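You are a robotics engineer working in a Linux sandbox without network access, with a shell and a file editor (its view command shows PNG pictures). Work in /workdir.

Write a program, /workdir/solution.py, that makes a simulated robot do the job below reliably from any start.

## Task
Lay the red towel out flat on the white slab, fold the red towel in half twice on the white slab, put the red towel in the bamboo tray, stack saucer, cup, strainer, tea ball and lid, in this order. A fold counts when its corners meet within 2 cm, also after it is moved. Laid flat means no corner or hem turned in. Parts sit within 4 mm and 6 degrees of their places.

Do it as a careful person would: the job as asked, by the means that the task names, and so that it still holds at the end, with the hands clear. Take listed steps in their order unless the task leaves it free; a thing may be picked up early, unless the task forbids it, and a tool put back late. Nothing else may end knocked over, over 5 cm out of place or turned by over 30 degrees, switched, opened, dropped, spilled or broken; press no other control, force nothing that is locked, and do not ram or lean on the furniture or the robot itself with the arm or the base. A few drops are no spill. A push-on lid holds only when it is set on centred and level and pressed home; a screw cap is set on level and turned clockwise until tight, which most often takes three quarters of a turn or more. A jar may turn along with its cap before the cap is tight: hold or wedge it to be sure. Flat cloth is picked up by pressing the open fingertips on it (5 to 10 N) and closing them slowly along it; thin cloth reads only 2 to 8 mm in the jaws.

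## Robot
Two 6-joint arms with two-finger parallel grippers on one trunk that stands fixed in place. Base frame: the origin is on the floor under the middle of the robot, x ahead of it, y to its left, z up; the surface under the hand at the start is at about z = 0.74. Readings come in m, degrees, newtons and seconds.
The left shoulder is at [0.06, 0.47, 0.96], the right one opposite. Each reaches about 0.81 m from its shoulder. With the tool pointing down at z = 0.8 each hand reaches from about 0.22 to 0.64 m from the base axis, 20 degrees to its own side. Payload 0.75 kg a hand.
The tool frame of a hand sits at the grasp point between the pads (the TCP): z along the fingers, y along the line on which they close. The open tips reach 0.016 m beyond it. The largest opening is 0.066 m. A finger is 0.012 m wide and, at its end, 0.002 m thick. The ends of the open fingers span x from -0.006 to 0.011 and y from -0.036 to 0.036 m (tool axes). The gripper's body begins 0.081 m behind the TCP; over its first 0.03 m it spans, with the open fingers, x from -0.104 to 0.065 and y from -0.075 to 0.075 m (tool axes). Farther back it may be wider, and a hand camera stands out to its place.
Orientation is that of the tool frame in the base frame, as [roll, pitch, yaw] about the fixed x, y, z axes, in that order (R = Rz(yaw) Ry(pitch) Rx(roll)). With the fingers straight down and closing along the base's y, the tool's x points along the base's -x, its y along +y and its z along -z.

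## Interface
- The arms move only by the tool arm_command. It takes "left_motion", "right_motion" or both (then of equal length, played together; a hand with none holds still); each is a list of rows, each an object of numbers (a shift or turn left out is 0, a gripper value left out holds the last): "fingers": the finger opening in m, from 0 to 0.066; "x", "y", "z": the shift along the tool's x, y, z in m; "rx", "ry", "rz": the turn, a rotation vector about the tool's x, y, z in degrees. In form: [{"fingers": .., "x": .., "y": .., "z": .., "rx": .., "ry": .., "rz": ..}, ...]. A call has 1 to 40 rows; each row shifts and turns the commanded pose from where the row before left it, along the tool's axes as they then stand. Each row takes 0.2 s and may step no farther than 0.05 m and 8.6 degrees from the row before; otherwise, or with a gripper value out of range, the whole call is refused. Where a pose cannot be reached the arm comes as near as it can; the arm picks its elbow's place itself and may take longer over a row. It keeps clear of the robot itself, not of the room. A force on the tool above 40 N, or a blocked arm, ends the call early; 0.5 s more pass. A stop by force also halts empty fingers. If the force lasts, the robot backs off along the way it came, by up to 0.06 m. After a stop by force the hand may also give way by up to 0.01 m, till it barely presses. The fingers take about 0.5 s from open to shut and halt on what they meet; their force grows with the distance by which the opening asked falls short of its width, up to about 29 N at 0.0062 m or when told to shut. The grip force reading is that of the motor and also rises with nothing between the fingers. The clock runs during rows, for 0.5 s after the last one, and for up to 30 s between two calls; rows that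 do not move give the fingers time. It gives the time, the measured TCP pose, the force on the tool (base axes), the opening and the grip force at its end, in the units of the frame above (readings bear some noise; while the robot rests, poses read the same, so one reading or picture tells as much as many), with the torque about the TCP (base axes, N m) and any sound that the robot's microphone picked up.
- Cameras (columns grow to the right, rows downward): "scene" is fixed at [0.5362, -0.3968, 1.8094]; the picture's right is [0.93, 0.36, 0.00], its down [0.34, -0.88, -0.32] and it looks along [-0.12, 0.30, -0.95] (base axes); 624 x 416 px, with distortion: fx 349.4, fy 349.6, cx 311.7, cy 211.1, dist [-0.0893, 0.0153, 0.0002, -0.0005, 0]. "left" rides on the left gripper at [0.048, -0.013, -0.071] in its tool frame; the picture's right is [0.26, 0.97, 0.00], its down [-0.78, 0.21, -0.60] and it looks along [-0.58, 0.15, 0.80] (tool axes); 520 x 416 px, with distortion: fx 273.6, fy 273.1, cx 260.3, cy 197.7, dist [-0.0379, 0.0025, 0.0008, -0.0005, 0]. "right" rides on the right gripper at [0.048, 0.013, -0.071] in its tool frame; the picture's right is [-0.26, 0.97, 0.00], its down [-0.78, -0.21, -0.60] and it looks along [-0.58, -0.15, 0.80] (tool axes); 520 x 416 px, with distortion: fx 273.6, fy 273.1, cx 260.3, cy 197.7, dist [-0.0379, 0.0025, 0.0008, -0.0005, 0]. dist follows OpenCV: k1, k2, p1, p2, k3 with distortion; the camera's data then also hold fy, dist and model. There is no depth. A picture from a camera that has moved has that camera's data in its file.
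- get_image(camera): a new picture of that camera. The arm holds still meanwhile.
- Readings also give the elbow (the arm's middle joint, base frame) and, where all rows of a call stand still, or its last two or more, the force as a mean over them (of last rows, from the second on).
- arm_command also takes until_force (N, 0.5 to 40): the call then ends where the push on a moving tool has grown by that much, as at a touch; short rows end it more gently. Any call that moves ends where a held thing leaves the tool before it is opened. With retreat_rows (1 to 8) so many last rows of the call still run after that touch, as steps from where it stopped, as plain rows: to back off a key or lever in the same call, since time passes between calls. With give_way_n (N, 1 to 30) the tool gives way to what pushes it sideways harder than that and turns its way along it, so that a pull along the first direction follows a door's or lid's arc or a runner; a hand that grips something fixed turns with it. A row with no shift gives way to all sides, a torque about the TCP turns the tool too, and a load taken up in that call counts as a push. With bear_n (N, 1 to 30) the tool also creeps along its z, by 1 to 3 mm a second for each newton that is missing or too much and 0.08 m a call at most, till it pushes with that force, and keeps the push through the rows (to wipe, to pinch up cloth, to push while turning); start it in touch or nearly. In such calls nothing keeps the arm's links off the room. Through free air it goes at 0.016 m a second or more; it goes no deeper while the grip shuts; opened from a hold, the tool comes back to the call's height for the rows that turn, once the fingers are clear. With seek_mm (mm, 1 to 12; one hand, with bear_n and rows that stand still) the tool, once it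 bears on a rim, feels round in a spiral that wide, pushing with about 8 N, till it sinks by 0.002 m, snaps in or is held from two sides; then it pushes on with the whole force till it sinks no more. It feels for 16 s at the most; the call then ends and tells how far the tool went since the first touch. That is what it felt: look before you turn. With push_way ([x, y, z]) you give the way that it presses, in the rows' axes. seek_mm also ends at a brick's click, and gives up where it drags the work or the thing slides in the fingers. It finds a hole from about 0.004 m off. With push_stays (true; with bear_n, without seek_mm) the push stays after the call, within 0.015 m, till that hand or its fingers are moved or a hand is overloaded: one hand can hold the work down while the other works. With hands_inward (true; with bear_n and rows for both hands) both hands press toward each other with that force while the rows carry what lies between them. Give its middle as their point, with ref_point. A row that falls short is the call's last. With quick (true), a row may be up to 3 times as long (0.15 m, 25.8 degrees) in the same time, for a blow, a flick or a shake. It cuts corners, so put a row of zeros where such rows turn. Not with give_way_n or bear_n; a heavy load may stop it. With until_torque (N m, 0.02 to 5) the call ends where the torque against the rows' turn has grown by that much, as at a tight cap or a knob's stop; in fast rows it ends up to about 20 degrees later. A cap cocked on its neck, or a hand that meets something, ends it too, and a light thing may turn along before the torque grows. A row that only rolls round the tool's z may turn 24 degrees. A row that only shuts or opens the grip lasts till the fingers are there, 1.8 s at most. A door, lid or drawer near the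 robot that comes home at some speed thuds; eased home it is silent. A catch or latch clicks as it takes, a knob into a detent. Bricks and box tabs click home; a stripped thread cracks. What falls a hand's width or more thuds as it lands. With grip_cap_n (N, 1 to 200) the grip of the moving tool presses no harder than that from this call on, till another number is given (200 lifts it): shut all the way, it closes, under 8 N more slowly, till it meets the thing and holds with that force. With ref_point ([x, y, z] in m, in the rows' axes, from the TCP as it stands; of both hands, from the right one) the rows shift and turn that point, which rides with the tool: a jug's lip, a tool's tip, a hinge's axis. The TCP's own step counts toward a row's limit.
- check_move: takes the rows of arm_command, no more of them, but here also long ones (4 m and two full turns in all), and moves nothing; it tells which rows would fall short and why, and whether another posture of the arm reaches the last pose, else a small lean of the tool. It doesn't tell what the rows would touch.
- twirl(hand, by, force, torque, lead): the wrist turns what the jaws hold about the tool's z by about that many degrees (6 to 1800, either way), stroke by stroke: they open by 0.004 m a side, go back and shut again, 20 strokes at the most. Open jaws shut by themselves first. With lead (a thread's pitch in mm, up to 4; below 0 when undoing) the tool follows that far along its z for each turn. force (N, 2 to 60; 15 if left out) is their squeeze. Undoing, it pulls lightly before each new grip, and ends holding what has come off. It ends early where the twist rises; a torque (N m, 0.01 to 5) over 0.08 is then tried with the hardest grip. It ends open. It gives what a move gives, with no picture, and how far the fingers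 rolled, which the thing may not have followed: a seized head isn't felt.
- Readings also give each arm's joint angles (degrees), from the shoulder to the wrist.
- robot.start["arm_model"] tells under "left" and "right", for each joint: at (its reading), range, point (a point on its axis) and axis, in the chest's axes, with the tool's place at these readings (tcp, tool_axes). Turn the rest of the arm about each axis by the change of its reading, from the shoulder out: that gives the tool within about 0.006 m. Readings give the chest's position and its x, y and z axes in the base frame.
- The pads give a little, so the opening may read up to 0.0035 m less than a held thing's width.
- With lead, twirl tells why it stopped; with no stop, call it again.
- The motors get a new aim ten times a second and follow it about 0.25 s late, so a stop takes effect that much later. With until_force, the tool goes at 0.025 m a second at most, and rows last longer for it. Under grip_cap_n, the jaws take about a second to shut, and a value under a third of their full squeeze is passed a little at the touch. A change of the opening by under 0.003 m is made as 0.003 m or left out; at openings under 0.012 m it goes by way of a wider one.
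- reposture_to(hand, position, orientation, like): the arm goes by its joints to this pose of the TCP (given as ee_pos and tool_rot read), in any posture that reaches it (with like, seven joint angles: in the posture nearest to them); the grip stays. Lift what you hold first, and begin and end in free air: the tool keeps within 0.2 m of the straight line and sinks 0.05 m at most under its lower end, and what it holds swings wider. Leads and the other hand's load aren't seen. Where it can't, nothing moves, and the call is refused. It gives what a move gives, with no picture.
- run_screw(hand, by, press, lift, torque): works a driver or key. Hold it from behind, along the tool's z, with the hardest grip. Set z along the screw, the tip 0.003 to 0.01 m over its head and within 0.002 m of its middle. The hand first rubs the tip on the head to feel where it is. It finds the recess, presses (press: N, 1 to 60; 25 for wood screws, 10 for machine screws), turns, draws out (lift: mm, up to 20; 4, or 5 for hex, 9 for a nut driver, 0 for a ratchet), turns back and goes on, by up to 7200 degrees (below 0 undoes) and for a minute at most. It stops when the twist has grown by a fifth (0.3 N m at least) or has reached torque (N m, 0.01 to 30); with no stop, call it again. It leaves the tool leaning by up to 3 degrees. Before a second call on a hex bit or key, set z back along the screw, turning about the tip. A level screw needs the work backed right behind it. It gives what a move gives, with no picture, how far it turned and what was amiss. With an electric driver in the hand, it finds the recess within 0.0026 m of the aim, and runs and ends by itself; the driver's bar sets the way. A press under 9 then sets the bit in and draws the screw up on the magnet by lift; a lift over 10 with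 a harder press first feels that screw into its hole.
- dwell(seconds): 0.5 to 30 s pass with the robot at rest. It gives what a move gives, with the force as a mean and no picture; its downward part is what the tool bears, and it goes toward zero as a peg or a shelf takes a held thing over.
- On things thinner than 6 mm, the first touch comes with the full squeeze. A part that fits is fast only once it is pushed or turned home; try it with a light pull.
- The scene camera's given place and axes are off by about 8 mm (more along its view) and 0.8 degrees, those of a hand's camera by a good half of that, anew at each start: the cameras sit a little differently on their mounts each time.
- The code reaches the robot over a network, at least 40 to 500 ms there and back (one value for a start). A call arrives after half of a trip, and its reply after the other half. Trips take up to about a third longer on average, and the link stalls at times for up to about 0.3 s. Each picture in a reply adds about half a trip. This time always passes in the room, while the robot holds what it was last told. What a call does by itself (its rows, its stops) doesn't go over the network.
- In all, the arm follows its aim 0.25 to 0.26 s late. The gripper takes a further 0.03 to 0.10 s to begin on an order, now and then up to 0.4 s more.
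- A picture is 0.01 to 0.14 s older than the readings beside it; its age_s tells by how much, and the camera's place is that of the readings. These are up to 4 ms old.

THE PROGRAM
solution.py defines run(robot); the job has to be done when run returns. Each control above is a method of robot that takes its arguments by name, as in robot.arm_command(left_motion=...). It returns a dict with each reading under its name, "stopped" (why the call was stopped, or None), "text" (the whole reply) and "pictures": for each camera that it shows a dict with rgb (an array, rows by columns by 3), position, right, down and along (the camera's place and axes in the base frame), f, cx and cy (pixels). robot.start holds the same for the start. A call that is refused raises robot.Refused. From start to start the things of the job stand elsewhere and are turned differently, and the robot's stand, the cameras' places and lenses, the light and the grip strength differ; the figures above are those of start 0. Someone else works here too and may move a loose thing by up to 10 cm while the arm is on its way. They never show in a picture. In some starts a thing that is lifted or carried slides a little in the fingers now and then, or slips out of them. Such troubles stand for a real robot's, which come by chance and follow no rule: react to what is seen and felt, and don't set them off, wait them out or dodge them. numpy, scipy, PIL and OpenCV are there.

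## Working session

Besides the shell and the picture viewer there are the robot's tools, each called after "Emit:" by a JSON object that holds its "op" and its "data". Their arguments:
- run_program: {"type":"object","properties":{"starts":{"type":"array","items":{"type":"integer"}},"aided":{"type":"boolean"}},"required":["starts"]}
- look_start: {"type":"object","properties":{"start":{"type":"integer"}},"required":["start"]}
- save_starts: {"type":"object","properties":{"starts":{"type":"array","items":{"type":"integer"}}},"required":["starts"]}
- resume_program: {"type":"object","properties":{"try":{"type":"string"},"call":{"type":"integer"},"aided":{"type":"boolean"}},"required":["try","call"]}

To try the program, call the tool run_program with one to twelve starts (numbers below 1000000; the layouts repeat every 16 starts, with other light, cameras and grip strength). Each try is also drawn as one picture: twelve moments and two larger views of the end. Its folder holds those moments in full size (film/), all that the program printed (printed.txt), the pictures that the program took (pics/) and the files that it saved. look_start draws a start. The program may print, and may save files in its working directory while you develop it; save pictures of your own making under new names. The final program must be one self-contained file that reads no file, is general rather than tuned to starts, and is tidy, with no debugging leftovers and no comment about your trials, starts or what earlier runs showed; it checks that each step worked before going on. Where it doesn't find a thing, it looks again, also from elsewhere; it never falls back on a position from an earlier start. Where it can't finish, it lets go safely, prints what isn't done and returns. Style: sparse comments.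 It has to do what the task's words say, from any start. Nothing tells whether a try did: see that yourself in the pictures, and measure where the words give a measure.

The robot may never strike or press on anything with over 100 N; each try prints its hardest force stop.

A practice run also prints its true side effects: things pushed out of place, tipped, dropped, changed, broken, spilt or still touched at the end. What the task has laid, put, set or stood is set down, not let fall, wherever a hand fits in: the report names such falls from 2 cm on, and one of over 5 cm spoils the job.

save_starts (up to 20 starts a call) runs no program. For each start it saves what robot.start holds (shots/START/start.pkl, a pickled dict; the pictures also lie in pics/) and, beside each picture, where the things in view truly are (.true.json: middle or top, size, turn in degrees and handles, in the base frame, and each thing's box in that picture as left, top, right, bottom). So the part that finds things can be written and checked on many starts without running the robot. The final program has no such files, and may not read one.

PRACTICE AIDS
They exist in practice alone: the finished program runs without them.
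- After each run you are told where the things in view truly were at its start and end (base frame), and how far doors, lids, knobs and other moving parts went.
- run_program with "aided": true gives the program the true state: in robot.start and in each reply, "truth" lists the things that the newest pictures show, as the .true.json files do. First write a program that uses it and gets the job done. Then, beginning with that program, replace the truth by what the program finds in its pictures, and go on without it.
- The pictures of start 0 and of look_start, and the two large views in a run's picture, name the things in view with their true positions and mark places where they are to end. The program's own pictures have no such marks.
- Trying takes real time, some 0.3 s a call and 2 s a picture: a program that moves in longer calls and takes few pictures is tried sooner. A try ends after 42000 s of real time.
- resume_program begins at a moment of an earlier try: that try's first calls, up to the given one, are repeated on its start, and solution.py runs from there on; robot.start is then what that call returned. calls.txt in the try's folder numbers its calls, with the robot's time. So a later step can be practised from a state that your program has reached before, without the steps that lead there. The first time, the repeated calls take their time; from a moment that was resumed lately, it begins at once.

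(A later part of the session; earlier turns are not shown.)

```bash
cd /workdir && cat src/towel.py src/tray.py src/cloth.py
```

```text
# ---------------------------------------------------------------- handling the towel

BITE = 0.022        # how far inside a corner the fingers close


def holds(h):
    return 0.0007 < h.gap < 0.016


def other(rig, h):
    return rig.right if h is rig.left else rig.left


def nearer_hand(rig, p):
    return min(rig.hands, key=lambda h: dist(h.shoulder, p))


def nearest_x(rig):
    return max(rig.slab[0] - 0.2, 0.245)


def has_room(rig, points):
    """Whether a hand there keeps clear of the robot's stand and the tea things."""
    return (points[..., 0] > nearest_x(rig) - 0.015) & (points[..., 1] < rig.border - 0.03)


def carry(h, p, tilt=0.0, yaw=None):
    p = np.array(p, float)
    return p, h.lean(p, yaw, tilt)


def draw(rig, path, **options):
    """Moves hands that hold the towel through these poses. Raises Slip if one loses it."""
    for _ in range(3):
        played = rig.go({h: [poses[h] for poses in path] for h in path[0]}, **options)
        if not all(holds(h) for h in path[0]):
            print('   SLIP', [(h.gap, h.tip) for h in path[0]]) #D
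            raise Slip
        if played:
            break
        path = path[int(np.argmin([sum(np.linalg.norm(h.tip - poses[h][0]) for h in poses) for poses in path])):]


def overview(rig, height=0.001):
    top = Top(rig.look(), rig.slab + [0, -0.1, height], 0.56, 0.002)
    if not list(top.outlines()):
        raise Trouble('the towel was not found')
    return top


def stand_back(rig, height=0.001):
    """An overview with the hands out of the way. Notes how far the tea things reach onto the slab."""
    park(rig)
    top = overview(rig, height)
    dark = (top.rgb[..., 0] < 0.6) & top.seen & ~top.shaped(top.cloth, cv2.MORPH_DILATE, 0.012)
    slab = cv2.fillConvexPoly(np.zeros(dark.shape, np.uint8), top.pixels(rectangle(rig.slab, rig.slab_yaw, SLAB, 0)).astype(np.int32), 1)
    patches, count = ndimage.label(top.shaped(dark & (slab > 0), cv2.MORPH_OPEN, 0.014))
    spans = [top.places(np.argwhere(patches == k + 1)[:, ::-1])[:, 1] - rig.slab[1] for k in range(count)]
    rig.border = rig.slab[1] + max(min([0.24] + [y.min() for y in spans if y.max() > 0.235]), 0.12)
    return top


def facing(h, p, distance=0.12):
    """A pose from which the open fingers point at p."""
    tools = [tool(h.bearing(p), tilt) for tilt in sorted(range(-40, 60, 2), key=abs)]
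    R = next((R for R in tools if h.reaches(p - distance * R[:, 2], R, 4)), None)
    if R is None:
        raise Slip
    return p - distance * R[:, 2], R, OPEN


def hover(rig, spots):
    """A close view of each hand's spot."""
    rig.go({h: facing(h, at(p, rig.table)) for h, p in spots.items()})
    return {h: Top(rig.look(h), at(p, rig.table + 0.001), 0.15, 0.001) for h, p in spots.items()}


def squeeze(rig, hands):
    """Jaws that meet soft cloth early stop with little force; shut anew, they press it flat."""
    for _ in range(2):
        weak = [h for h in hands if holds(h) and h.grip < 12]
        if weak:
            rig.go({h: (None, None, h.gap + 0.003) for h in weak}, free=False)
            rig.go({h: (None, None, 0) for h in weak}, rest=1, free=False)


def pinch(rig, poses, force=1.0):
    """Gathers the cloth with the fingertips on the table, and eases off to shut them."""
    rig.go({h: [(p + 0.05 * UP, R, OPEN), (p + 0.012 * UP, R)] for h, (p, R) in poses.items()})
    rig.settle(poses, 0.002)
    rig.go({h: (p - 0.002 * UP, R) for h, (p, R) in poses.items()}, step=0.005, free=False)
    down = {h: h.aim for h in poses}
    e1 = {h: h.tip - poses[h][0] for h in poses} #D
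    for _ in range(3):
        rows = int(max(h.gap for h in poses) / 0.009) + 1
        if rig.send({h: [(h.pushing(down[h], -force * UP), w) for w in [None, *np.linspace(h.gap, 0.014, rows + 1)[1:]]] for h in poses}, free=False):
            break
    for _ in range(3):
        if rig.send({h: [(down[h], 0)] * 2 for h in poses}, free=False):
            break
    g0 = {h: (h.gap, h.grip) for h in poses} #D
    squeeze(rig, poses)
    for h in poses: print('  pinch', h.name, poses[h][0][:2], 'tilt %.0f' % np.degrees(np.arccos(-poses[h][1][2, 2])), 'down', (e1[h] * 1000).round(1), 'shut', ((h.tip - poses[h][0]) * 1000).round(1), 'gap', h.gap, h.grip, g0[h], 't', rig.last['clock']) #D
    return all(holds(h) for h in poses)


def let_go(rig, hands):
    rig.go({h: [(None, None, max(h.gap, 0.012)), (None, None, max(h.gap, 0.024)), (h.tip + 0.05 * UP,),
                (*carry(h, at(h.tip, max(h.tip[2] + 0.05, rig.table + 0.12))), OPEN)] for h in hands}, step=0.02)


def put_down(rig):
    """Draws what the hands hold down onto the table and lets go."""
    holding = [h for h in rig.hands if holds(h)]
    for hands in [h for h in rig.hands if h not in holding], holding:
        if hands and hands is holding and hands[0].tip[2] > rig.table + 0.04:
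            middle = np.mean([h.tip for h in hands], 0)
            end = at([0.3 if middle[0] > 0.42 else 0.5, 0.06 * sum(h.side for h in hands) - 0.02], rig.table + 0.03)
            rig.go({h: (h.tip + end - middle,) for h in hands}, step=0.02, free=False)
        if hands:
            rig.fingers(hands, 0.03)
            rig.go({h: (at(h.tip, max(h.tip[2], rig.table + 0.14)),) for h in hands})
            park(rig, hands)


def slide(rig, start, goal, spots):
    """Moves the towel from start to goal (centre, heading) under fingertips pressed on each hand's spot (ahead, left)."""
    def poses(share, height):
        centre, yaw = (a + share * (b - a) for a, b in zip(start, goal))
        taut = 1 + 0.04 * share * (len(spots) - 1)
        places = {h: at(centre + ahead * direction(yaw) + taut * left * direction(yaw + 90), rig.table + height) for h, (ahead, left) in spots.items()}
        return {h: (p, h.ease(p, tool(yaw - (start[1] + goal[1]) / 2 - 45 * h.side), 1), 0.03) for h, p in places.items()}

    for height in (0.08, 0.015):
        rig.go(poses(0, height))
    rig.go(poses(0, -0.004), step=0.006, free=False)
    rig.go({h: [poses(share, -0.004)[h] for share in (0.33, 0.67, 1)] for h in spots}, step=0.01, free=False)
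    rig.go(poses(1, 0.06), step=0.015)


def pull(rig, sheet, shift):
    """Draws the spread towel along the table by its leading side. Gives it as it lies then."""
    centre, spot = sheet.corners.mean(0), unit(at(shift, 0)) * [0.07, 0.15, 0]
    slide(rig, (centre, 0.0), (centre + shift + 0.008 * unit(shift), 0.0), {nearer_hand(rig, centre + spot + shift): spot[:2]})
    return Sheet(stand_back(rig))


def turn_strip(rig, strip, centre, yaw):
    slide(rig, (strip.middle, strip.yaw), (centre, yaw), {h: (0, 0.13 * h.side) for h in rig.hands})
    return Sheet(stand_back(rig, 0.004), STRIP, yaw)


# ---------------------------------------------------------------- the tray

TRAY, WALL = (0.26, 0.2), 0.007


def find_box(top, mask, size):
    """Centre and heading of the rectangle of this size that mask fills best, and how well (1 at most)."""
    n = len(mask)
    inner = tuple(int(round(s / top.step)) | 1 for s in size[::-1])
    outer = tuple(s + 2 * int(0.012 / top.step) for s in inner)
    best = (-1.0, None, 0.0)
    for steps in (np.arange(-88.0, 90, 4), np.arange(-3, 3.1, 0.5)):
        for yaw in best[2] + steps:
            M = cv2.getRotationMatrix2D((n / 2, n / 2), -yaw, 1)
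            level = cv2.warpAffine(mask.astype(np.float32), M, (n, n))
            a, b = (cv2.boxFilter(level, -1, k, normalize=False, borderType=cv2.BORDER_CONSTANT) for k in (inner, outer))
            score = a / np.prod(inner) - 0.5 * (b - a) / (np.prod(outer) - np.prod(inner))
            if score.max() > best[0]:
                spot = np.argwhere(score > score.max() - 0.005).mean(0)
                best = (score.max(), top.places(cv2.invertAffineTransform(M) @ [spot[1], spot[0], 1]), yaw)
    return best[1], wrap(best[2] + 30, 180) - 30, best[0]


def tray_in(view, around):
    top = Top(view, around + 0.018 * UP, 0.4, 0.003)
    wood = top.seen & bamboo(cv2.GaussianBlur(top.rgb, (0, 0), 1))
    filled = ndimage.binary_fill_holes(top.shaped(wood | top.cloth, cv2.MORPH_CLOSE, 0.012))
    filled &= ndimage.distance_transform_edt(~top.shaped(wood, cv2.MORPH_OPEN, 0.009)) * top.step < 0.09
    centre, yaw, fit = find_box(top, np.where(top.seen, filled * (1 - 0.3 * top.cloth), 0.4), TRAY)
    print('   tray', centre, yaw, round(fit, 2)) #D
    return (at(centre, around[2]), yaw) if fit > 0.55 else None


def find_tray(rig):
    """Centre of the tray and heading of its long side."""
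    h, beside = rig.right, rig.slab - [0, 0.38, 0]
    rough = tray_in(rig.look(), beside)
    spots = [rough[0] if rough else beside, beside + [0.1, -0.12, 0], beside + [0, 0.15, 0]]
    for _ in range(6):
        spot = spots.pop(0)
        rig.go({h: (*carry(h, spot + [-0.08, 0, 0.33], 0, 0), OPEN)}, rest=1)
        found = tray_in(rig.look(h), spot)
        if found and dist(found[0], spot) < 0.04:
            return found
        spots = [found[0]] + spots if found else spots + [spot]
    raise Trouble('the tray was not found')


def slide_tray(rig, goal, within):
    """Draws the tray by the middle of its right rim to goal (centre, heading)."""
    h = rig.right
    for _ in range(5):
        now = find_tray(rig)
        if dist(now[0], goal[0]) < within and abs(now[1] - goal[1]) < 6:
            return
        stages = [[a + share * (b - a) for a, b in zip(now, goal)] for share in np.linspace(0, 1, 5)]
        (p, R), *path = [(c - (TRAY[1] - WALL) / 2 * direction(yaw + 90) + 0.011 * UP, tool(yaw)) for c, yaw in stages]
        rig.go({h: [(p + 0.1 * UP, R, 0.036), (p + 0.03 * UP,)]})
        rig.settle([h], 0.003)
        rig.go({h: (p,)}, step=0.012, free=False)
        rig.fingers([h], 0)
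        if 0.003 < h.gap < 0.012:
            rig.tray_home = rig.tray_home or now
            rig.go({h: [(p + 0.002 * UP, R) for p, R in path]}, step=0.02, turn=4, free=False)
        rig.fingers([h], 0.024)
        rig.go({h: (h.goal[0] + 0.1 * UP,)})
    raise Trouble('the tray could not be moved')


def aside(rig):
    """The tray's place while the towel is worked on."""
    return np.array([max(rig.slab[0] - 0.1, 0.36), min(-0.52, rig.slab[1] - 0.48), rig.table]), TOWARD


# ---------------------------------------------------------------- seeing the towel

LONG, SHORT = 0.39, 0.27
STRIP, PACKET = (LONG, SHORT / 2), (SHORT / 2, LONG / 2)


def redness(rgb):
    r, g, b = np.moveaxis(rgb, -1, 0)
    return (r - g - 1.35 * np.maximum(g - b, 0)) / (r + 0.08)


class Top:
    """What a view shows of a level square, as seen from above: rows run along x, columns along y."""

    def __init__(self, view, centre, half, step):
        self.view, self.step, self.origin = view, step, np.asarray(centre, float) - [half, half, 0]
        n = int(2 * half / step)
        pixels = view.pixels(self.places(np.stack(np.meshgrid(np.arange(n), np.arange(n)), -1))).astype(np.float32)
        self.rgb = cv2.remap(view.rgb, pixels, None, cv2.INTER_LINEAR).astype(np.float32) / view.white
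        self.seen = cv2.remap(view.clear, pixels, None, cv2.INTER_NEAREST) > 0

    @cached_property
    def open(self):
        return self.shaped(self.seen, cv2.MORPH_ERODE, 0.008)

    @cached_property
    def red(self):
        return redness(self.rgb)

    @cached_property
    def cloth(self):
        pink = self.shaped((self.red > 0.075) & (self.rgb[..., 0] - self.rgb[..., 1] > 0.03) & self.seen, cv2.MORPH_OPEN, 0.002)
        red = self.shaped(pink & (self.red > 0.3), cv2.MORPH_OPEN, 0.004)
        return ndimage.binary_fill_holes(ndimage.binary_propagation(red, mask=self.shaped(pink, cv2.MORPH_CLOSE, 0.012)))

    @cached_property
    def points(self):
        return self.places(np.argwhere(self.cloth)[:, ::-1])

    @cached_property
    def rim(self):
        """Points of the cloth's outline where it is in plain view, and the ways into the cloth from them."""
        pieces = [np.zeros((2, 0, 3))]
        for line in self.outlines():
            inward = np.cross(UP, np.roll(line, -5, 0) - np.roll(line, 5, 0)) / 0.01
            pieces.append(np.array([line, inward])[:, self.value(self.open, line) > 0.99])
        return np.concatenate(pieces, 1)

    def shaped(self, mask, how, width):
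        n = int(width / self.step) | 1
        disc = cv2.getStructuringElement(cv2.MORPH_ELLIPSE, (n, n))
        return cv2.morphologyEx(mask.astype(np.uint8), how, disc, borderType=cv2.BORDER_CONSTANT, borderValue=0) > 0

    def places(self, pixels):
        pixels = np.asarray(pixels, float)
        return self.origin + self.step * np.stack([pixels[..., 1], pixels[..., 0], 0 * pixels[..., 0]], -1)

    def pixels(self, places):
        return (np.asarray(places, float) - self.origin)[..., 1::-1] / self.step

    def value(self, image, places):
        return sample(image.astype(np.float32), self.pixels(places))

    def outlines(self):
        """Of each piece of cloth, counter-clockwise, a point a millimetre."""
        for line in cv2.findContours(self.cloth.astype(np.uint8), cv2.RETR_EXTERNAL, cv2.CHAIN_APPROX_NONE)[0]:
            if cv2.contourArea(line) * self.step ** 2 > 5e-4:
                line = self.places(ndimage.gaussian_filter1d(line[:, 0].astype(float), 0.8, axis=0, mode='wrap'))
                line = np.r_[line, line[:1]]
                way = np.r_[0, np.cumsum(np.linalg.norm(np.diff(line, axis=0), axis=1))]
                yield np.array([np.interp(np.arange(0, way[-1], 0.001), way, k) for k in line.T]).T

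    def grain(self, places):
        """Heading of the stripes there, up to a quarter turn, and how clear it is."""
        smooth = cv2.GaussianBlur(self.red, (0, 0), 0.0008 / self.step)
        slope = self.value(cv2.Sobel(smooth, -1, 0, 1), places) + 1j * self.value(cv2.Sobel(smooth, -1, 1, 0), places)
        total = np.sum(slope ** 4 / (np.abs(slope) ** 2 + 1e-9))
        return np.degrees(np.angle(total)) / 4, abs(total) / (np.sum(np.abs(slope) ** 2) + 1e-9)


def angles_of(line, span):
    """The inner angle at each point of an outline, between the points that many before and after it."""
    ahead, behind = np.roll(line, -span, 0) - line, np.roll(line, span, 0) - line
    return np.degrees(np.arctan2(np.cross(ahead, behind)[:, 2], np.sum(ahead * behind, 1))) % 360


def straight(points):
    """Middle and direction of the line through the points, and how far they stray from it."""
    middle = points.mean(0)
    way = np.linalg.svd(points - middle)[2][0]
    way *= np.sign(way @ (points[-1] - points[0]))
    return middle, way, float(np.sqrt(np.mean(np.cross(points - middle, way)[:, 2] ** 2)))


class Corner:
    """Where two straight edges of the outline meet. flaw is under 1 for a corner of the towel; ear is how much of its tip is missing."""

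    def __init__(self, top, line, k):
        legs = [line[(k + s * np.arange(16, 46)) % len(line)] for s in (1, -1)]
        legs = [leg[top.value(top.open, leg) > 0.99] for leg in legs]
        self.flaw, self.point = np.inf, line[k]
        if min(map(len, legs)) < 12:
            return
        (p, a, bent_a), (q, b, bent_b) = map(straight, legs)
        self.point = p + a * np.cross(q - p, b)[2] / (np.cross(a, b)[2] + 1e-9)
        self.edges, self.inward = (a, b), unit(a + b)
        self.ear = float(np.linalg.norm(line - self.point, axis=1).min())
        steps = np.arange(0.008, 0.05, 0.001)
        inside = self.point + steps[:, None, None] * a + steps[:, None] * b
        grain, clear = top.grain(inside[top.value(top.cloth & top.open, inside) > 0.99])
        self.flaws = np.array([abs(np.degrees(np.arccos(np.clip(a @ b, -1, 1))) - 90) / 20, max(bent_a, bent_b) / 0.002, self.ear / 0.022,
                               abs(wrap(grain - heading(self.inward) - 45, 90)) / 14, (1 - clear) / 0.7])
        self.flaw = float(self.flaws.max() + 0.1 * self.flaws.sum()) / 1.3


def find_corners(top):
    found = []
    for line in top.outlines():
        angle = angles_of(line, 28)
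        peaks = (angle < 135) & (angle == ndimage.minimum_filter1d(angle, 35, mode='wrap')) & (top.value(top.open, line) > 0.99)
        found += [Corner(top, line, k) for k in np.nonzero(peaks)[0]]
    return sorted((c for c in found if c.flaw < 3), key=lambda c: c.flaw)


def box_of(top):
    """Corners of the least rectangle round the cloth, counter-clockwise."""
    box = np.array([at(p, top.origin[2]) for p in cv2.boxPoints(cv2.minAreaRect(top.points[:, :2].astype(np.float32)))])
    return box if np.cross(box[1] - box[0], box[2] - box[1])[2] > 0 else box[::-1]


class Sheet:
    """The cloth as a four-cornered shape of this size (across, along the heading about yaw).

    Corners run counter-clockwise from the far left one, and each side follows its corner.
    lack is what each side falls short of its length, waist the same between the sides (along, across); depth runs through the middle."""

    def __init__(self, top, size=(LONG, SHORT), yaw=0.0):
        line, box = max(top.outlines(), key=len), box_of(top)
        self.share = len(top.points) * top.step ** 2 / np.prod(size)
        self.yaw = yaw + wrap(heading(box[1] - box[0]) - yaw, 90)
        ends = [int(np.argmax(line @ direction(self.yaw + turn))) for turn in (45, 135, 225, 315)]
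        sides = [np.roll(line, -a, 0)[:(b - a) % len(line) + 1] - line[a] for a, b in zip(ends, np.roll(ends, -1))]
        self.corners, self.angles = line[ends], ndimage.minimum_filter1d(angles_of(line, 20), 9, mode='wrap')[ends]
        self.lack = np.tile(size[::-1], 2) - [np.linalg.norm(side[-1]) for side in sides]
        self.dents = np.array([np.abs(np.cross(side, unit(side[-1]))[:, 2]).max() for side in sides])
        self.lines = [straight(start + side[len(side) // 6:len(side) - len(side) // 6])[:2] for start, side in zip(self.corners, sides)]
        self.waist = [size[1 - k] - abs((self.lines[1 - k][0] - self.lines[3 - k][0]) @ direction(self.yaw + 90 * k)) for k in (0, 1)]
        far = line - self.lines[3][0]
        self.depth = np.cross(self.lines[3][1], far)[np.abs(far @ self.lines[3][1]) < 0.03, 2].max(initial=0)
        k = int(size[0] > size[1])
        self.yaw = yaw + wrap(heading(self.lines[k][1] - self.lines[k + 2][1]) - yaw, 90)
        self.middle = at(sum((self.lines[1 - k][0] + self.lines[3 - k][0]) @ way / 2 * way for k in (0, 1) for way in [direction(self.yaw + 90 * k)]), line[0, 2])
        along, across = (line @ about_z(np.radians(self.yaw))).T[:2]
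        self.excess = np.array([[np.ptp(a[np.abs(b - spot) < 0.008]) - length for spot in np.linspace(b.max() - 0.022, b.min() + 0.022, 4)]
                                for a, b, length in ((along, across, size[1]), (across, along, size[0]))])
        print('   sheet %.3f yaw %.0f' % (self.share, self.yaw), self.angles.round(), (self.lack * 1000).round(), (self.dents * 1000).round(), (np.array(self.waist) * 1000).round(), round(self.depth * 1000)) #D


def edge_between(left, right):
    """Middle, heading into the cloth and width."""
    return (left + right) / 2, heading(left - right) - 90, dist(left, right)
```

```bash
cd /workdir && cat src/flat.py
```

```text
# ---------------------------------------------------------------- laying the towel flat

DIAGONAL = float(np.hypot(LONG, SHORT))
BLUNT = np.array([113.0, 120, 120, 113])


def lane(rig):
    """Where the middle between the hands keeps clear of the tea things."""
    return min(rig.slab[1] - 0.02, rig.border - 0.25, 0.02)


def near_hem(rig):
    return max(rig.slab[0] - 0.195, 0.275)


def end_of(rig, top, way):
    """The cloth's farthest point that way with room for a hand, and the way into the cloth from there."""
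    cloth = top.points
    free = cloth[has_room(rig, cloth)]
    if not len(free):
        raise Slip
    point = free[np.argmax(free @ way)]
    return point, unit(cloth[np.linalg.norm(cloth - point, axis=1) < 0.045].mean(0) - point)


def straddling(rig, h, p, inward):
    """A pose with the fingertips level, on both sides of the line from p inward as nearly as the arm can."""
    p = at(p, rig.table)
    off = wrap(heading(inward) - h.bearing(p), 180)
    for share in np.linspace(1, 0, 10):
        yaw = h.bearing(p) + share * off
        tilt = h.tilt_for(p, yaw)
        if tilt is not None and abs(tilt) <= (20 if share else 46):
            return p, tool(yaw, tilt)
    raise Slip


def take_open_corner(rig, top):
    """Grips a corner that lies open to view. Gives the hand, or None."""
    def handy(c, h):
        return has_room(rig, c.point) and dist(c.point + BITE * c.inward, h.shoulder) < 0.69

    for guess in [c for c in find_corners(top) if handy(c, nearer_hand(rig, c.point))][:3]:
        h = nearer_hand(rig, guess.point)
        park(rig, [other(rig, h)])
        for c in find_corners(hover(rig, {h: guess.point + BITE * guess.inward})[h]):
            if c.flaw < 1.2 and handy(c, h):
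                if pinch(rig, {h: straddling(rig, h, c.point + (BITE + c.ear / 2) * c.inward, c.inward)}):
                    return h
                let_go(rig, [h])
                break


def take_end(rig, h, guess, way):
    """Grips the cloth at its farthest point that way."""
    for bite in (BITE, BITE + 0.01, BITE + 0.02):
        for _ in range(4):
            point, inward = end_of(rig, hover(rig, {h: guess})[h], way)
            guess, moved = point, dist(point, guess)
            if moved < 0.03:
                break
        print('   end', point[:2], from_corner(rig, point)) #D
        if pinch(rig, {h: straddling(rig, h, point + bite * inward, inward)}):
            return
        let_go(rig, [h])
    raise Slip


def take_near_end(rig, top):
    way = unit([-1.0, -0.2, 0])
    point = end_of(rig, top, way)[0]
    h = nearer_hand(rig, point)
    park(rig, [other(rig, h)])
    take_end(rig, h, point, way)
    return h


def take_top_layer(rig, top):
    """A pinch in the middle of folded cloth takes its top layer alone."""
    middle = top.points[ndimage.distance_transform_edt(top.cloth)[top.cloth].argmax()]
    h, floor = nearer_hand(rig, middle), 0.006 * (rig.slab[1] - middle[1] > 0.33)
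    for force in (2.0, 4.0, 6.0):
        if pinch(rig, {h: carry(h, at(middle, rig.table + floor + 0.003))}, force):
            return h
        let_go(rig, [h])
    raise Slip


def hang_length(rig, h):
    """How far the towel hangs down from this hand, as the other hand sees it."""
    watcher = other(rig, h)
    rig.go({watcher: carry(watcher, [0.36, 0.4 * watcher.side, rig.table + 0.24], 35, -100 * watcher.side)})
    view, drops = rig.look(watcher), np.arange(0.1, 0.5, 0.003)
    pixels = view.pixels(h.tip - drops[:, None, None] * UP + np.arange(-0.12, 0.12, 0.003)[:, None] * direction(0))
    red = (redness(sample(view.rgb.astype(np.float32), pixels) / view.white) > 0.25) & view.within(pixels)
    patches, count = ndimage.label(ndimage.binary_dilation(ndimage.binary_opening(red), iterations=3))
    return drops[(patches == 1 + np.bincount(patches.ravel())[1:].argmax()).any(1)].max() if count else 0.3


def trail(rig, h):
    """Lets the towel hang out from the hand, and draws its tail out on the table. Gives its length, the tail's likely place and its way."""
    near = np.array([nearest_x(rig) + 0.02, min(-0.14 * h.side, rig.border - 0.06), rig.table])
    far = at([near[0] + 0.235, min(near[1] + 0.3 * h.side, rig.border - 0.08)], rig.table)
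    draw(rig, [{h: carry(h, p, tilt)} for p, tilt in ((at(h.tip, max(h.tip[2], rig.table + 0.15)), 15),
                                                      (at((h.tip + near) / 2, rig.table + 0.47), 35), (near + 0.49 * UP, 45))])
    length = np.clip(hang_length(rig, h) + 0.02, 0.22, DIAGONAL - BITE)
    print('  hangs %.3f' % length, lowest(rig, h)) #D
    draw(rig, [{h: carry(h, near + share * (far - near) + (length - sunk) * UP, tilt)} for share, sunk, tilt in
               ((0, -0.02, 45), (0.32, 0.025, 40), (0.74, 0.1, 35), (1, 0.18, 30))], step=0.02)
    return length, near + np.interp(length, (0.22, 0.35), (0.55, 0.37)) * (far - near), unit(near - far)


def abreast(rig, x, height, width, tilt):
    return {h: carry(h, [x, lane(rig) + h.side * width / 2, rig.table + height], tilt, -50 * h.side) for h in rig.hands}


def stretch(rig, height, least, most, by_way_of=()):
    """Draws the towel taut between the hands. Gives their distance."""
    x = nearest_x(rig) + 0.275
    raised = {h: carry(h, at(h.tip, max(h.tip[2], rig.table + 0.14)), 10) for h in rig.hands}
    draw(rig, [raised] + [abreast(rig, x - back, height + rise, least, tilt) for back, rise, tilt in (*by_way_of, (0, 0, 35))], step=0.025)
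    for width in np.arange(least + 0.02, most + 0.001, 0.02):
        draw(rig, [abreast(rig, x, height, width, 35)], step=0.006, free=False)
        if width - dist(rig.left.tip, rig.right.tip) > 0.014:
            break
    print('  taut %.3f' % dist(rig.left.tip, rig.right.tip), held_corners(rig)) #D
    return dist(rig.left.tip, rig.right.tip)


def swing_down(rig, x, height, width):
    """Swings the towel that hangs from this height onto the table so that it trails, and draws it toward the robot up to x."""
    draw(rig, [abreast(rig, x + 0.24, height + rise, width, 35) for rise in (0.015, 0)], rest=4)
    draw(rig, [abreast(rig, x + ahead, height - drop, width, tilt) for ahead, drop, tilt in
               ((0.31, -0.003, 35), (0.375, -0.006, 35), (0.26, 0.055, 30), (0.165, 0.145, 20), (0.115, 0.2, 15))], step=0.15, turn=20, quick=True)
    draw(rig, [abreast(rig, x + ahead, low, width + 0.004, tilt) for ahead, low, tilt in ((0.05, 0.04, 10), (0, 0.013, 3))], step=0.018)


def take_diagonal(rig, h):
    """Hung up by any point, the towel has a corner lowest. The hands take that in turn till they hold a diagonal, and lay it down."""
    for turn in range(6):
        length, tail, way = trail(rig, h)
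        if length < 0.32:
            put_down_at = carry(h, at(h.tip, rig.table + 0.03))
            draw(rig, [{h: put_down_at}])
            let_go(rig, [h])
            tail = end_of(rig, stand_back(rig), way)[0]
            h = nearer_hand(rig, tail - [0, 0.08 * h.side, 0])
            take_end(rig, h, tail, way)
            continue
        take_end(rig, other(rig, h), tail, way)
        width = stretch(rig, 0.27, 0.34 if length > 0.4 else 0.26, 0.44, ((0.19, -0.06, 20), (0.25, 0.03, 25)))
        draw(rig, [abreast(rig, nearest_x(rig) + ahead, height, width - 0.01, tilt) for ahead, height, tilt in
                   ((0.315, 0.23, 35), (0.235, 0.16, 30), (0.075, 0.05, 10), (0.015, 0.015, 0))], step=0.02)
        if width > DIAGONAL - 0.06 - 0.012 * turn:
            return
        let_go(rig, [h])
        park(rig, [h])
        h = other(rig, h)
    raise Slip


def peak_way(h):
    return unit([1.0, 0.6 * h.side, 0])


def take_long_edge(rig):
    """Laid down by its diagonal the towel has two peaks. The stripes tell the upper one, which the hand on its side takes."""
    top = overview(rig)
    middle = at((rig.left.tip + rig.right.tip) / 2, top.origin[2])
    grain = top.grain(middle + np.mgrid[0.05:0.125:0.002, -0.045:0.045:0.002, 0:1].reshape(3, -1).T)[0]
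    peaks = {h: end_of(rig, top, peak_way(h))[0] for h in rig.hands}
    h = min(peaks, key=lambda h: abs(wrap(grain - heading(peaks[h] - other(rig, h).tip), 90)))
    let_go(rig, [h])
    take_end(rig, h, peaks[h], peak_way(h))


def lay_out(rig):
    swing_down(rig, near_hem(rig) + 0.025, 0.297, stretch(rig, 0.33, 0.28, 0.38) - 0.011)
    let_go(rig, rig.hands)


def sweep(rig, h, origin, yaw, pin, path, gap):
    """One hand holds the towel down at pin while this one's fingertips graze it along the same threads.

    Places are (way from origin toward yaw, way to this hand's side, height)."""
    holder = other(rig, h)

    def pose(hand, place, lift=0.0):
        p = at(origin + place[0] * direction(yaw) + place[1] * direction(yaw + 90 * h.side), rig.table + place[2] + lift)
        p[:2] = max(p[0], 0.272), min(p[1], rig.border - 0.035)
        if hand is holder:
            return p, hand.lean(p, 0.3 * hand.bearing(p) - 63 * hand.side, 30), gap if pin[0] == 0 else 0.036
        along_hem = path[0][0] == path[1][0]
        R = tool(yaw - 90 * h.side, np.interp(place[1], (0.04, 0.19), (25, -10))) if along_hem else tool(yaw + 25 * h.side)
        return p, h.ease(p, R, 2), gap

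    rig.go({holder: pose(holder, pin, 0.08), h: pose(h, path[0], 0.08)})
    rig.go({holder: pose(holder, pin), h: pose(h, path[0], 0.012)}, step=0.014, free=False)
    rig.go({holder: pose(holder, pin)}, rest=1, press=9)
    rig.go({h: [pose(h, place) for place in path]}, step=0.012, free=False)
    print('  swept', h.name, len(path), ((holder.tip - pose(holder, pin)[0]) * 1000).round(1), ((h.tip - h.goal[0]) * 1000).round(1)) #D
    rig.go({holder: pose(holder, pin, 0.08), h: pose(h, path[-1], 0.08)})


def sweep_out(rig, sheet, k, height):
    """Sweeps along the long hem over corner k, out over the left (4) or right side (5), or out over the near hem (6)."""
    print('  HEM', k) #D
    if k < 4:
        side = 3 if k in (0, 3) else 1
        (middle, way), inside, end = sheet.lines[side], 0.026 * (2 - side), LONG / 2 + max(sheet.lack[side], 0) / 2 + 0.01
        if side == 1:
            middle, way = sheet.lines[3][0] - sheet.depth * direction(heading(sheet.lines[3][1]) - 90), sheet.lines[3][1]
        sweep(rig, rig.hands[k // 2], middle, heading(way) - 90, (inside, -0.13, 0), [(inside, 0.02 * side, height), (inside, end, height)], 0.036)
    elif k < 6:
        sweep(rig, rig.hands[k - 4], sheet.middle, sheet.yaw, (0, -0.12, 0), [(0, 0.06, height), (0, LONG / 2 + sheet.waist[1] / 2, height)], OPEN)
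    else:
        (middle, way), start = sheet.lines[3], min(2 * (SHORT - sheet.depth) + 0.028, 0.09)
        sweep(rig, other(rig, nearer_hand(rig, middle)), middle, heading(way) - 90, (-0.026, -0.012, 0), [(start - SHORT, 0, height), (0.005 - SHORT, 0, height)], 0.06)


def inward_at(points, k):
    return unit(unit(points[k - 1] - points[k]) + unit(points[k - 3] - points[k]))


def close_corners(rig, guesses, pairs=((0, 3), (1, 2))):
    """Where the corners lie as seen from close by, and their angles: a curled or tucked one is blunt."""
    points, angles = guesses.copy(), np.full(4, 180.0)
    for pair in pairs:
        tops = hover(rig, {h: guesses[k] + 0.015 * inward_at(guesses, k) for h, k in zip(rig.hands, pair)})
        for h, k in zip(rig.hands, pair):
            for line in sorted(tops[h].outlines(), key=len)[-1:]:
                end = int(np.argmin(line @ inward_at(guesses, k) + (np.linalg.norm(line - guesses[k], axis=1) > 0.045)))
                meeting = Corner(tops[h], line, end).point
                points[k] = meeting if dist(meeting, line[end]) < 0.02 else line[end]
                angles[k] = ndimage.minimum_filter1d(angles_of(line, 24), 11, mode='wrap')[end]
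    t = truth(rig, reply=rig.seen); c = t and mine(rig, t['own_corners']) #D
    print('   angles', angles.round().tolist(), t and [((d - p) * 1000).round().astype(int).tolist() for p in points for d in [min(c, key=lambda d: dist(d, p))]]) #D
    return points, angles


def iron(rig, points, pair):
    """Strokes two corners flat with the outer fingertips, and bends them back against their curl."""
    def poses(*path):
        goals = {}
        for h, k in zip(rig.hands, pair):
            inward = inward_at(points, k)
            R = h.ease(points[k], tool(heading(inward) + 90 * h.side))
            goals[h] = [(at(points[k] + (inside + gap / 2) * inward, rig.table + height), R, gap) for inside, height, gap in path]
        return goals

    rig.go(poses((0.04, 0.06, 0.05), (0.04, 0.012, 0.05)))
    rig.settle(rig.hands)
    rig.go(poses((0.024, 0.006, 0.05), (0.012, 0.003, 0.05), (0.005, 0.001, 0.05)), step=0.006, free=False)
    print('   iron', [((h.tip - h.goal[0]) * 1000).round(1) for h in rig.hands]) #D
    rig.go(poses((0.005, 0, 0.05), (0.005, 0, 0.05), (0.015, 0, 0.04)), press=2.5)
    rig.go(poses((0.015, 0.05, 0.04)), step=0.015)


def unskew(rig, points, skew):
    """Draws the towel out along its shorter diagonal, which is 2 * skew short of the one from the far left corner."""
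    ends = dict(zip(rig.hands, (1, 3) if skew > 0 else (0, 2)))

    def poses(out, height):
        spots = {h: points[k] + 0.032 * inward_at(points, k) + out * unit(points[k] - points[k - 2]) for h, k in ends.items()}
        return {h: (*carry(h, at(p, rig.table + height)), 0.012) for h, p in spots.items()}

    for height, step in ((0.06, 0.03), (0.012, 0.03), (0, 0.005)):
        rig.go(poses(0, height), step=step, free=height > 0)
    rig.go(poses(0, 0), rest=1, press=3)
    before = dist(rig.left.tip, rig.right.tip)
    for out in abs(skew) / 2 + np.arange(0.001, 0.012, 0.0012):
        rig.go(poses(out, 0), step=0.002, rest=1, press=3)
        if dist(rig.left.tip, rig.right.tip) - before > abs(skew) + 0.002:
            break
    print('   drawn %.1f of %.1f' % ((dist(rig.left.tip, rig.right.tip) - before) * 1000, out * 2000)); rig.look(None, 'drawn'); skew_now(rig, 'held', None) #D
    rig.go({h: (h.tip + 0.06 * UP,) for h in rig.hands}, step=0.015)


def square_up(rig, sheet):
    """Slides the towel to where both hands can work on it. Gives it as it lies then."""
    middle, yaw, _ = edge_between(*sheet.corners[[0, 3]])
    goal = at([near_hem(rig) + SHORT, lane(rig)], middle[2])
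    if abs(yaw) > 11:
        slide(rig, (middle, yaw), (goal, 0.0), {h: (-0.11, 0.13 * h.side) for h in rig.hands})
        return Sheet(stand_back(rig))
    return pull(rig, sheet, goal - middle) if dist(middle, goal) > 0.035 else sheet


def onto_slab(rig, sheet):
    if abs(sheet.yaw) > 11 or abs(sheet.middle[0] - near_hem(rig) - SHORT / 2) > 0.035:
        sheet = square_up(rig, sheet)
    for _ in range(2):
        spots = (sheet.corners - rig.slab) @ about_z(rig.slab_yaw)
        room = at(np.array(SLAB) / 2 - 0.004, 1)
        shift = np.maximum(-room - spots.min(0), 0) + np.minimum(room - spots.max(0), 0)
        shift[1] = min(shift[1], rig.border - 0.015 - sheet.corners[:, 1].max())
        if np.linalg.norm(shift) > 0.007:
            sheet = pull(rig, sheet, shift)
    return sheet


def lies_open(points, angles):
    short = np.tile([SHORT, LONG], 2) - np.linalg.norm(points - np.roll(points, -1, 0), axis=1)
    print('   short', (short * 1000).round()) #D
    return np.all(angles <= BLUNT) and short.max() < 0.013


def touch_up(rig, sheet):
    """Irons the corners of a towel that lies nearly flat, and draws it square. Gives the corners and their angles."""
    points, angles = close_corners(rig, sheet.corners)
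    if np.all(angles <= BLUNT + [0, 18, 18, 0]):
        iron(rig, points, (1, 2))
        points, angles = close_corners(rig, points, ((1, 2), (0, 3)))
    if lies_open(points, angles):
        iron(rig, points, (0, 3))
        for pulls_left in (2, 1, 0):
            points, angles = close_corners(rig, points)
            skew = (dist(points[0], points[2]) - dist(points[1], points[3])) / 2
            skew_now(rig, 'shear', skew) #D
            if abs(skew) < 0.0035 or not pulls_left:
                break
            unskew(rig, points, skew)
    return points, angles


def smooth(rig):
    """Sweeps out the worst corner or side, ever closer to the table, for as long as that helps. Gives the flat towel's corners, or None."""
    before, vain, patience, last = np.full(7, np.inf), np.zeros(7, int), [1, 2, 2, 1, 1, 1, 2], None
    for steps_left in range(9, -1, -1):
        sheet = Sheet(stand_back(rig))
        if sheet.share < (0.58 if last is None else 0.68) or abs(sheet.lack[3]) > 0.1:
            break
        sheet = onto_slab(rig, sheet) if sheet.share > 0.955 else square_up(rig, sheet)
        flaws = np.maximum(sheet.lack, 0) + 0.5 * sheet.dents
        faults = np.r_[flaws + np.roll(flaws, 1) + 0.001 * np.maximum(sheet.angles - 105, 0), [2 * sheet.waist[1]] * 2, 8 * (SHORT - 0.006 - sheet.depth)]
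        if sheet.share > 0.955 and sheet.lack.max() < 0.025 and sheet.dents.max() < 0.022 and max(sheet.waist) < 0.013:
            points, angles = touch_up(rig, sheet)
            if lies_open(points, angles):
                overview(rig) #D
                return points
            if any(angles[k] > BLUNT[k] and vain[k] + (k == last) >= patience[k] for k in range(4)):
                break
            faults[:4] += 0.06 * (angles > BLUNT)
        if last is not None:
            vain[last] += faults[last] > 0.8 * before[last]
        worth = faults * [0.7, 1, 1, 0.7, 1, 1, 1] * (vain < patience) * 0.7 ** vain
        last, before = int(worth.argmax()), faults
        if worth[last] < 0.45 * faults.max() or vain.sum() > 3 or not steps_left:
            break
        sweep_out(rig, sheet, last, 0.0008 if vain[last] else 0.002)


def turn_over(rig, sheet, floor=0.001):
    """Lays the towel out anew by its far hem. Folds and pleats fall out, and what was tucked under comes to lie on top."""
    points = close_corners(rig, sheet.corners, [(0, 3)])[0]
    ridge = across(rig, *(points[k] + 0.034 * unit(points[j] - points[k]) for k, j in ((0, 1), (3, 2))))
    print('TURN') #D
    ridge.take(floor)
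    ridge.lead([(0, 0.04, 0), (-0.03, 0.15, 20), (-0.06, 0.25, 40)], 0.022)
    ridge.lay([0.348, lane(rig)], 180.0, 0.23, (52, 31, 20, ROLL))
    ridge.release()


def strip_in(top):
    """The towel, if it lies folded once."""
    box = box_of(top)
    side = max(box[1] - box[0], box[2] - box[1], key=np.linalg.norm)
    strip = Sheet(top, STRIP, wrap(heading(side) + 115, 180) - 25)
    return strip if 0.85 < strip.share < 1.2 and np.abs(strip.lack).max() < 0.045 else None


def flatten(rig, folded):
    top = stand_back(rig)
    strip = folded and strip_in(top)
    if strip:
        if abs(strip.yaw) > 15:
            strip = turn_strip(rig, strip, at([near_hem(rig) + 0.15, lane(rig)], rig.table), 0.0)
        turn_over(rig, strip, 0.004)
    elif Sheet(top).share < 0.9 or not folded:
        take_diagonal(rig, take_top_layer(rig, top) if folded else take_open_corner(rig, top) or take_near_end(rig, top))
        take_long_edge(rig)
        lay_out(rig)
    for turns_left in range(3, -1, -1):
        corners = smooth(rig)
        if corners is not None:
            return corners
        sheet = Sheet(stand_back(rig))
        if sheet.share < 0.66 or abs(sheet.lack[3]) > 0.07 or not turns_left:
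            raise Slip
        turn_over(rig, square_up(rig, sheet))
```

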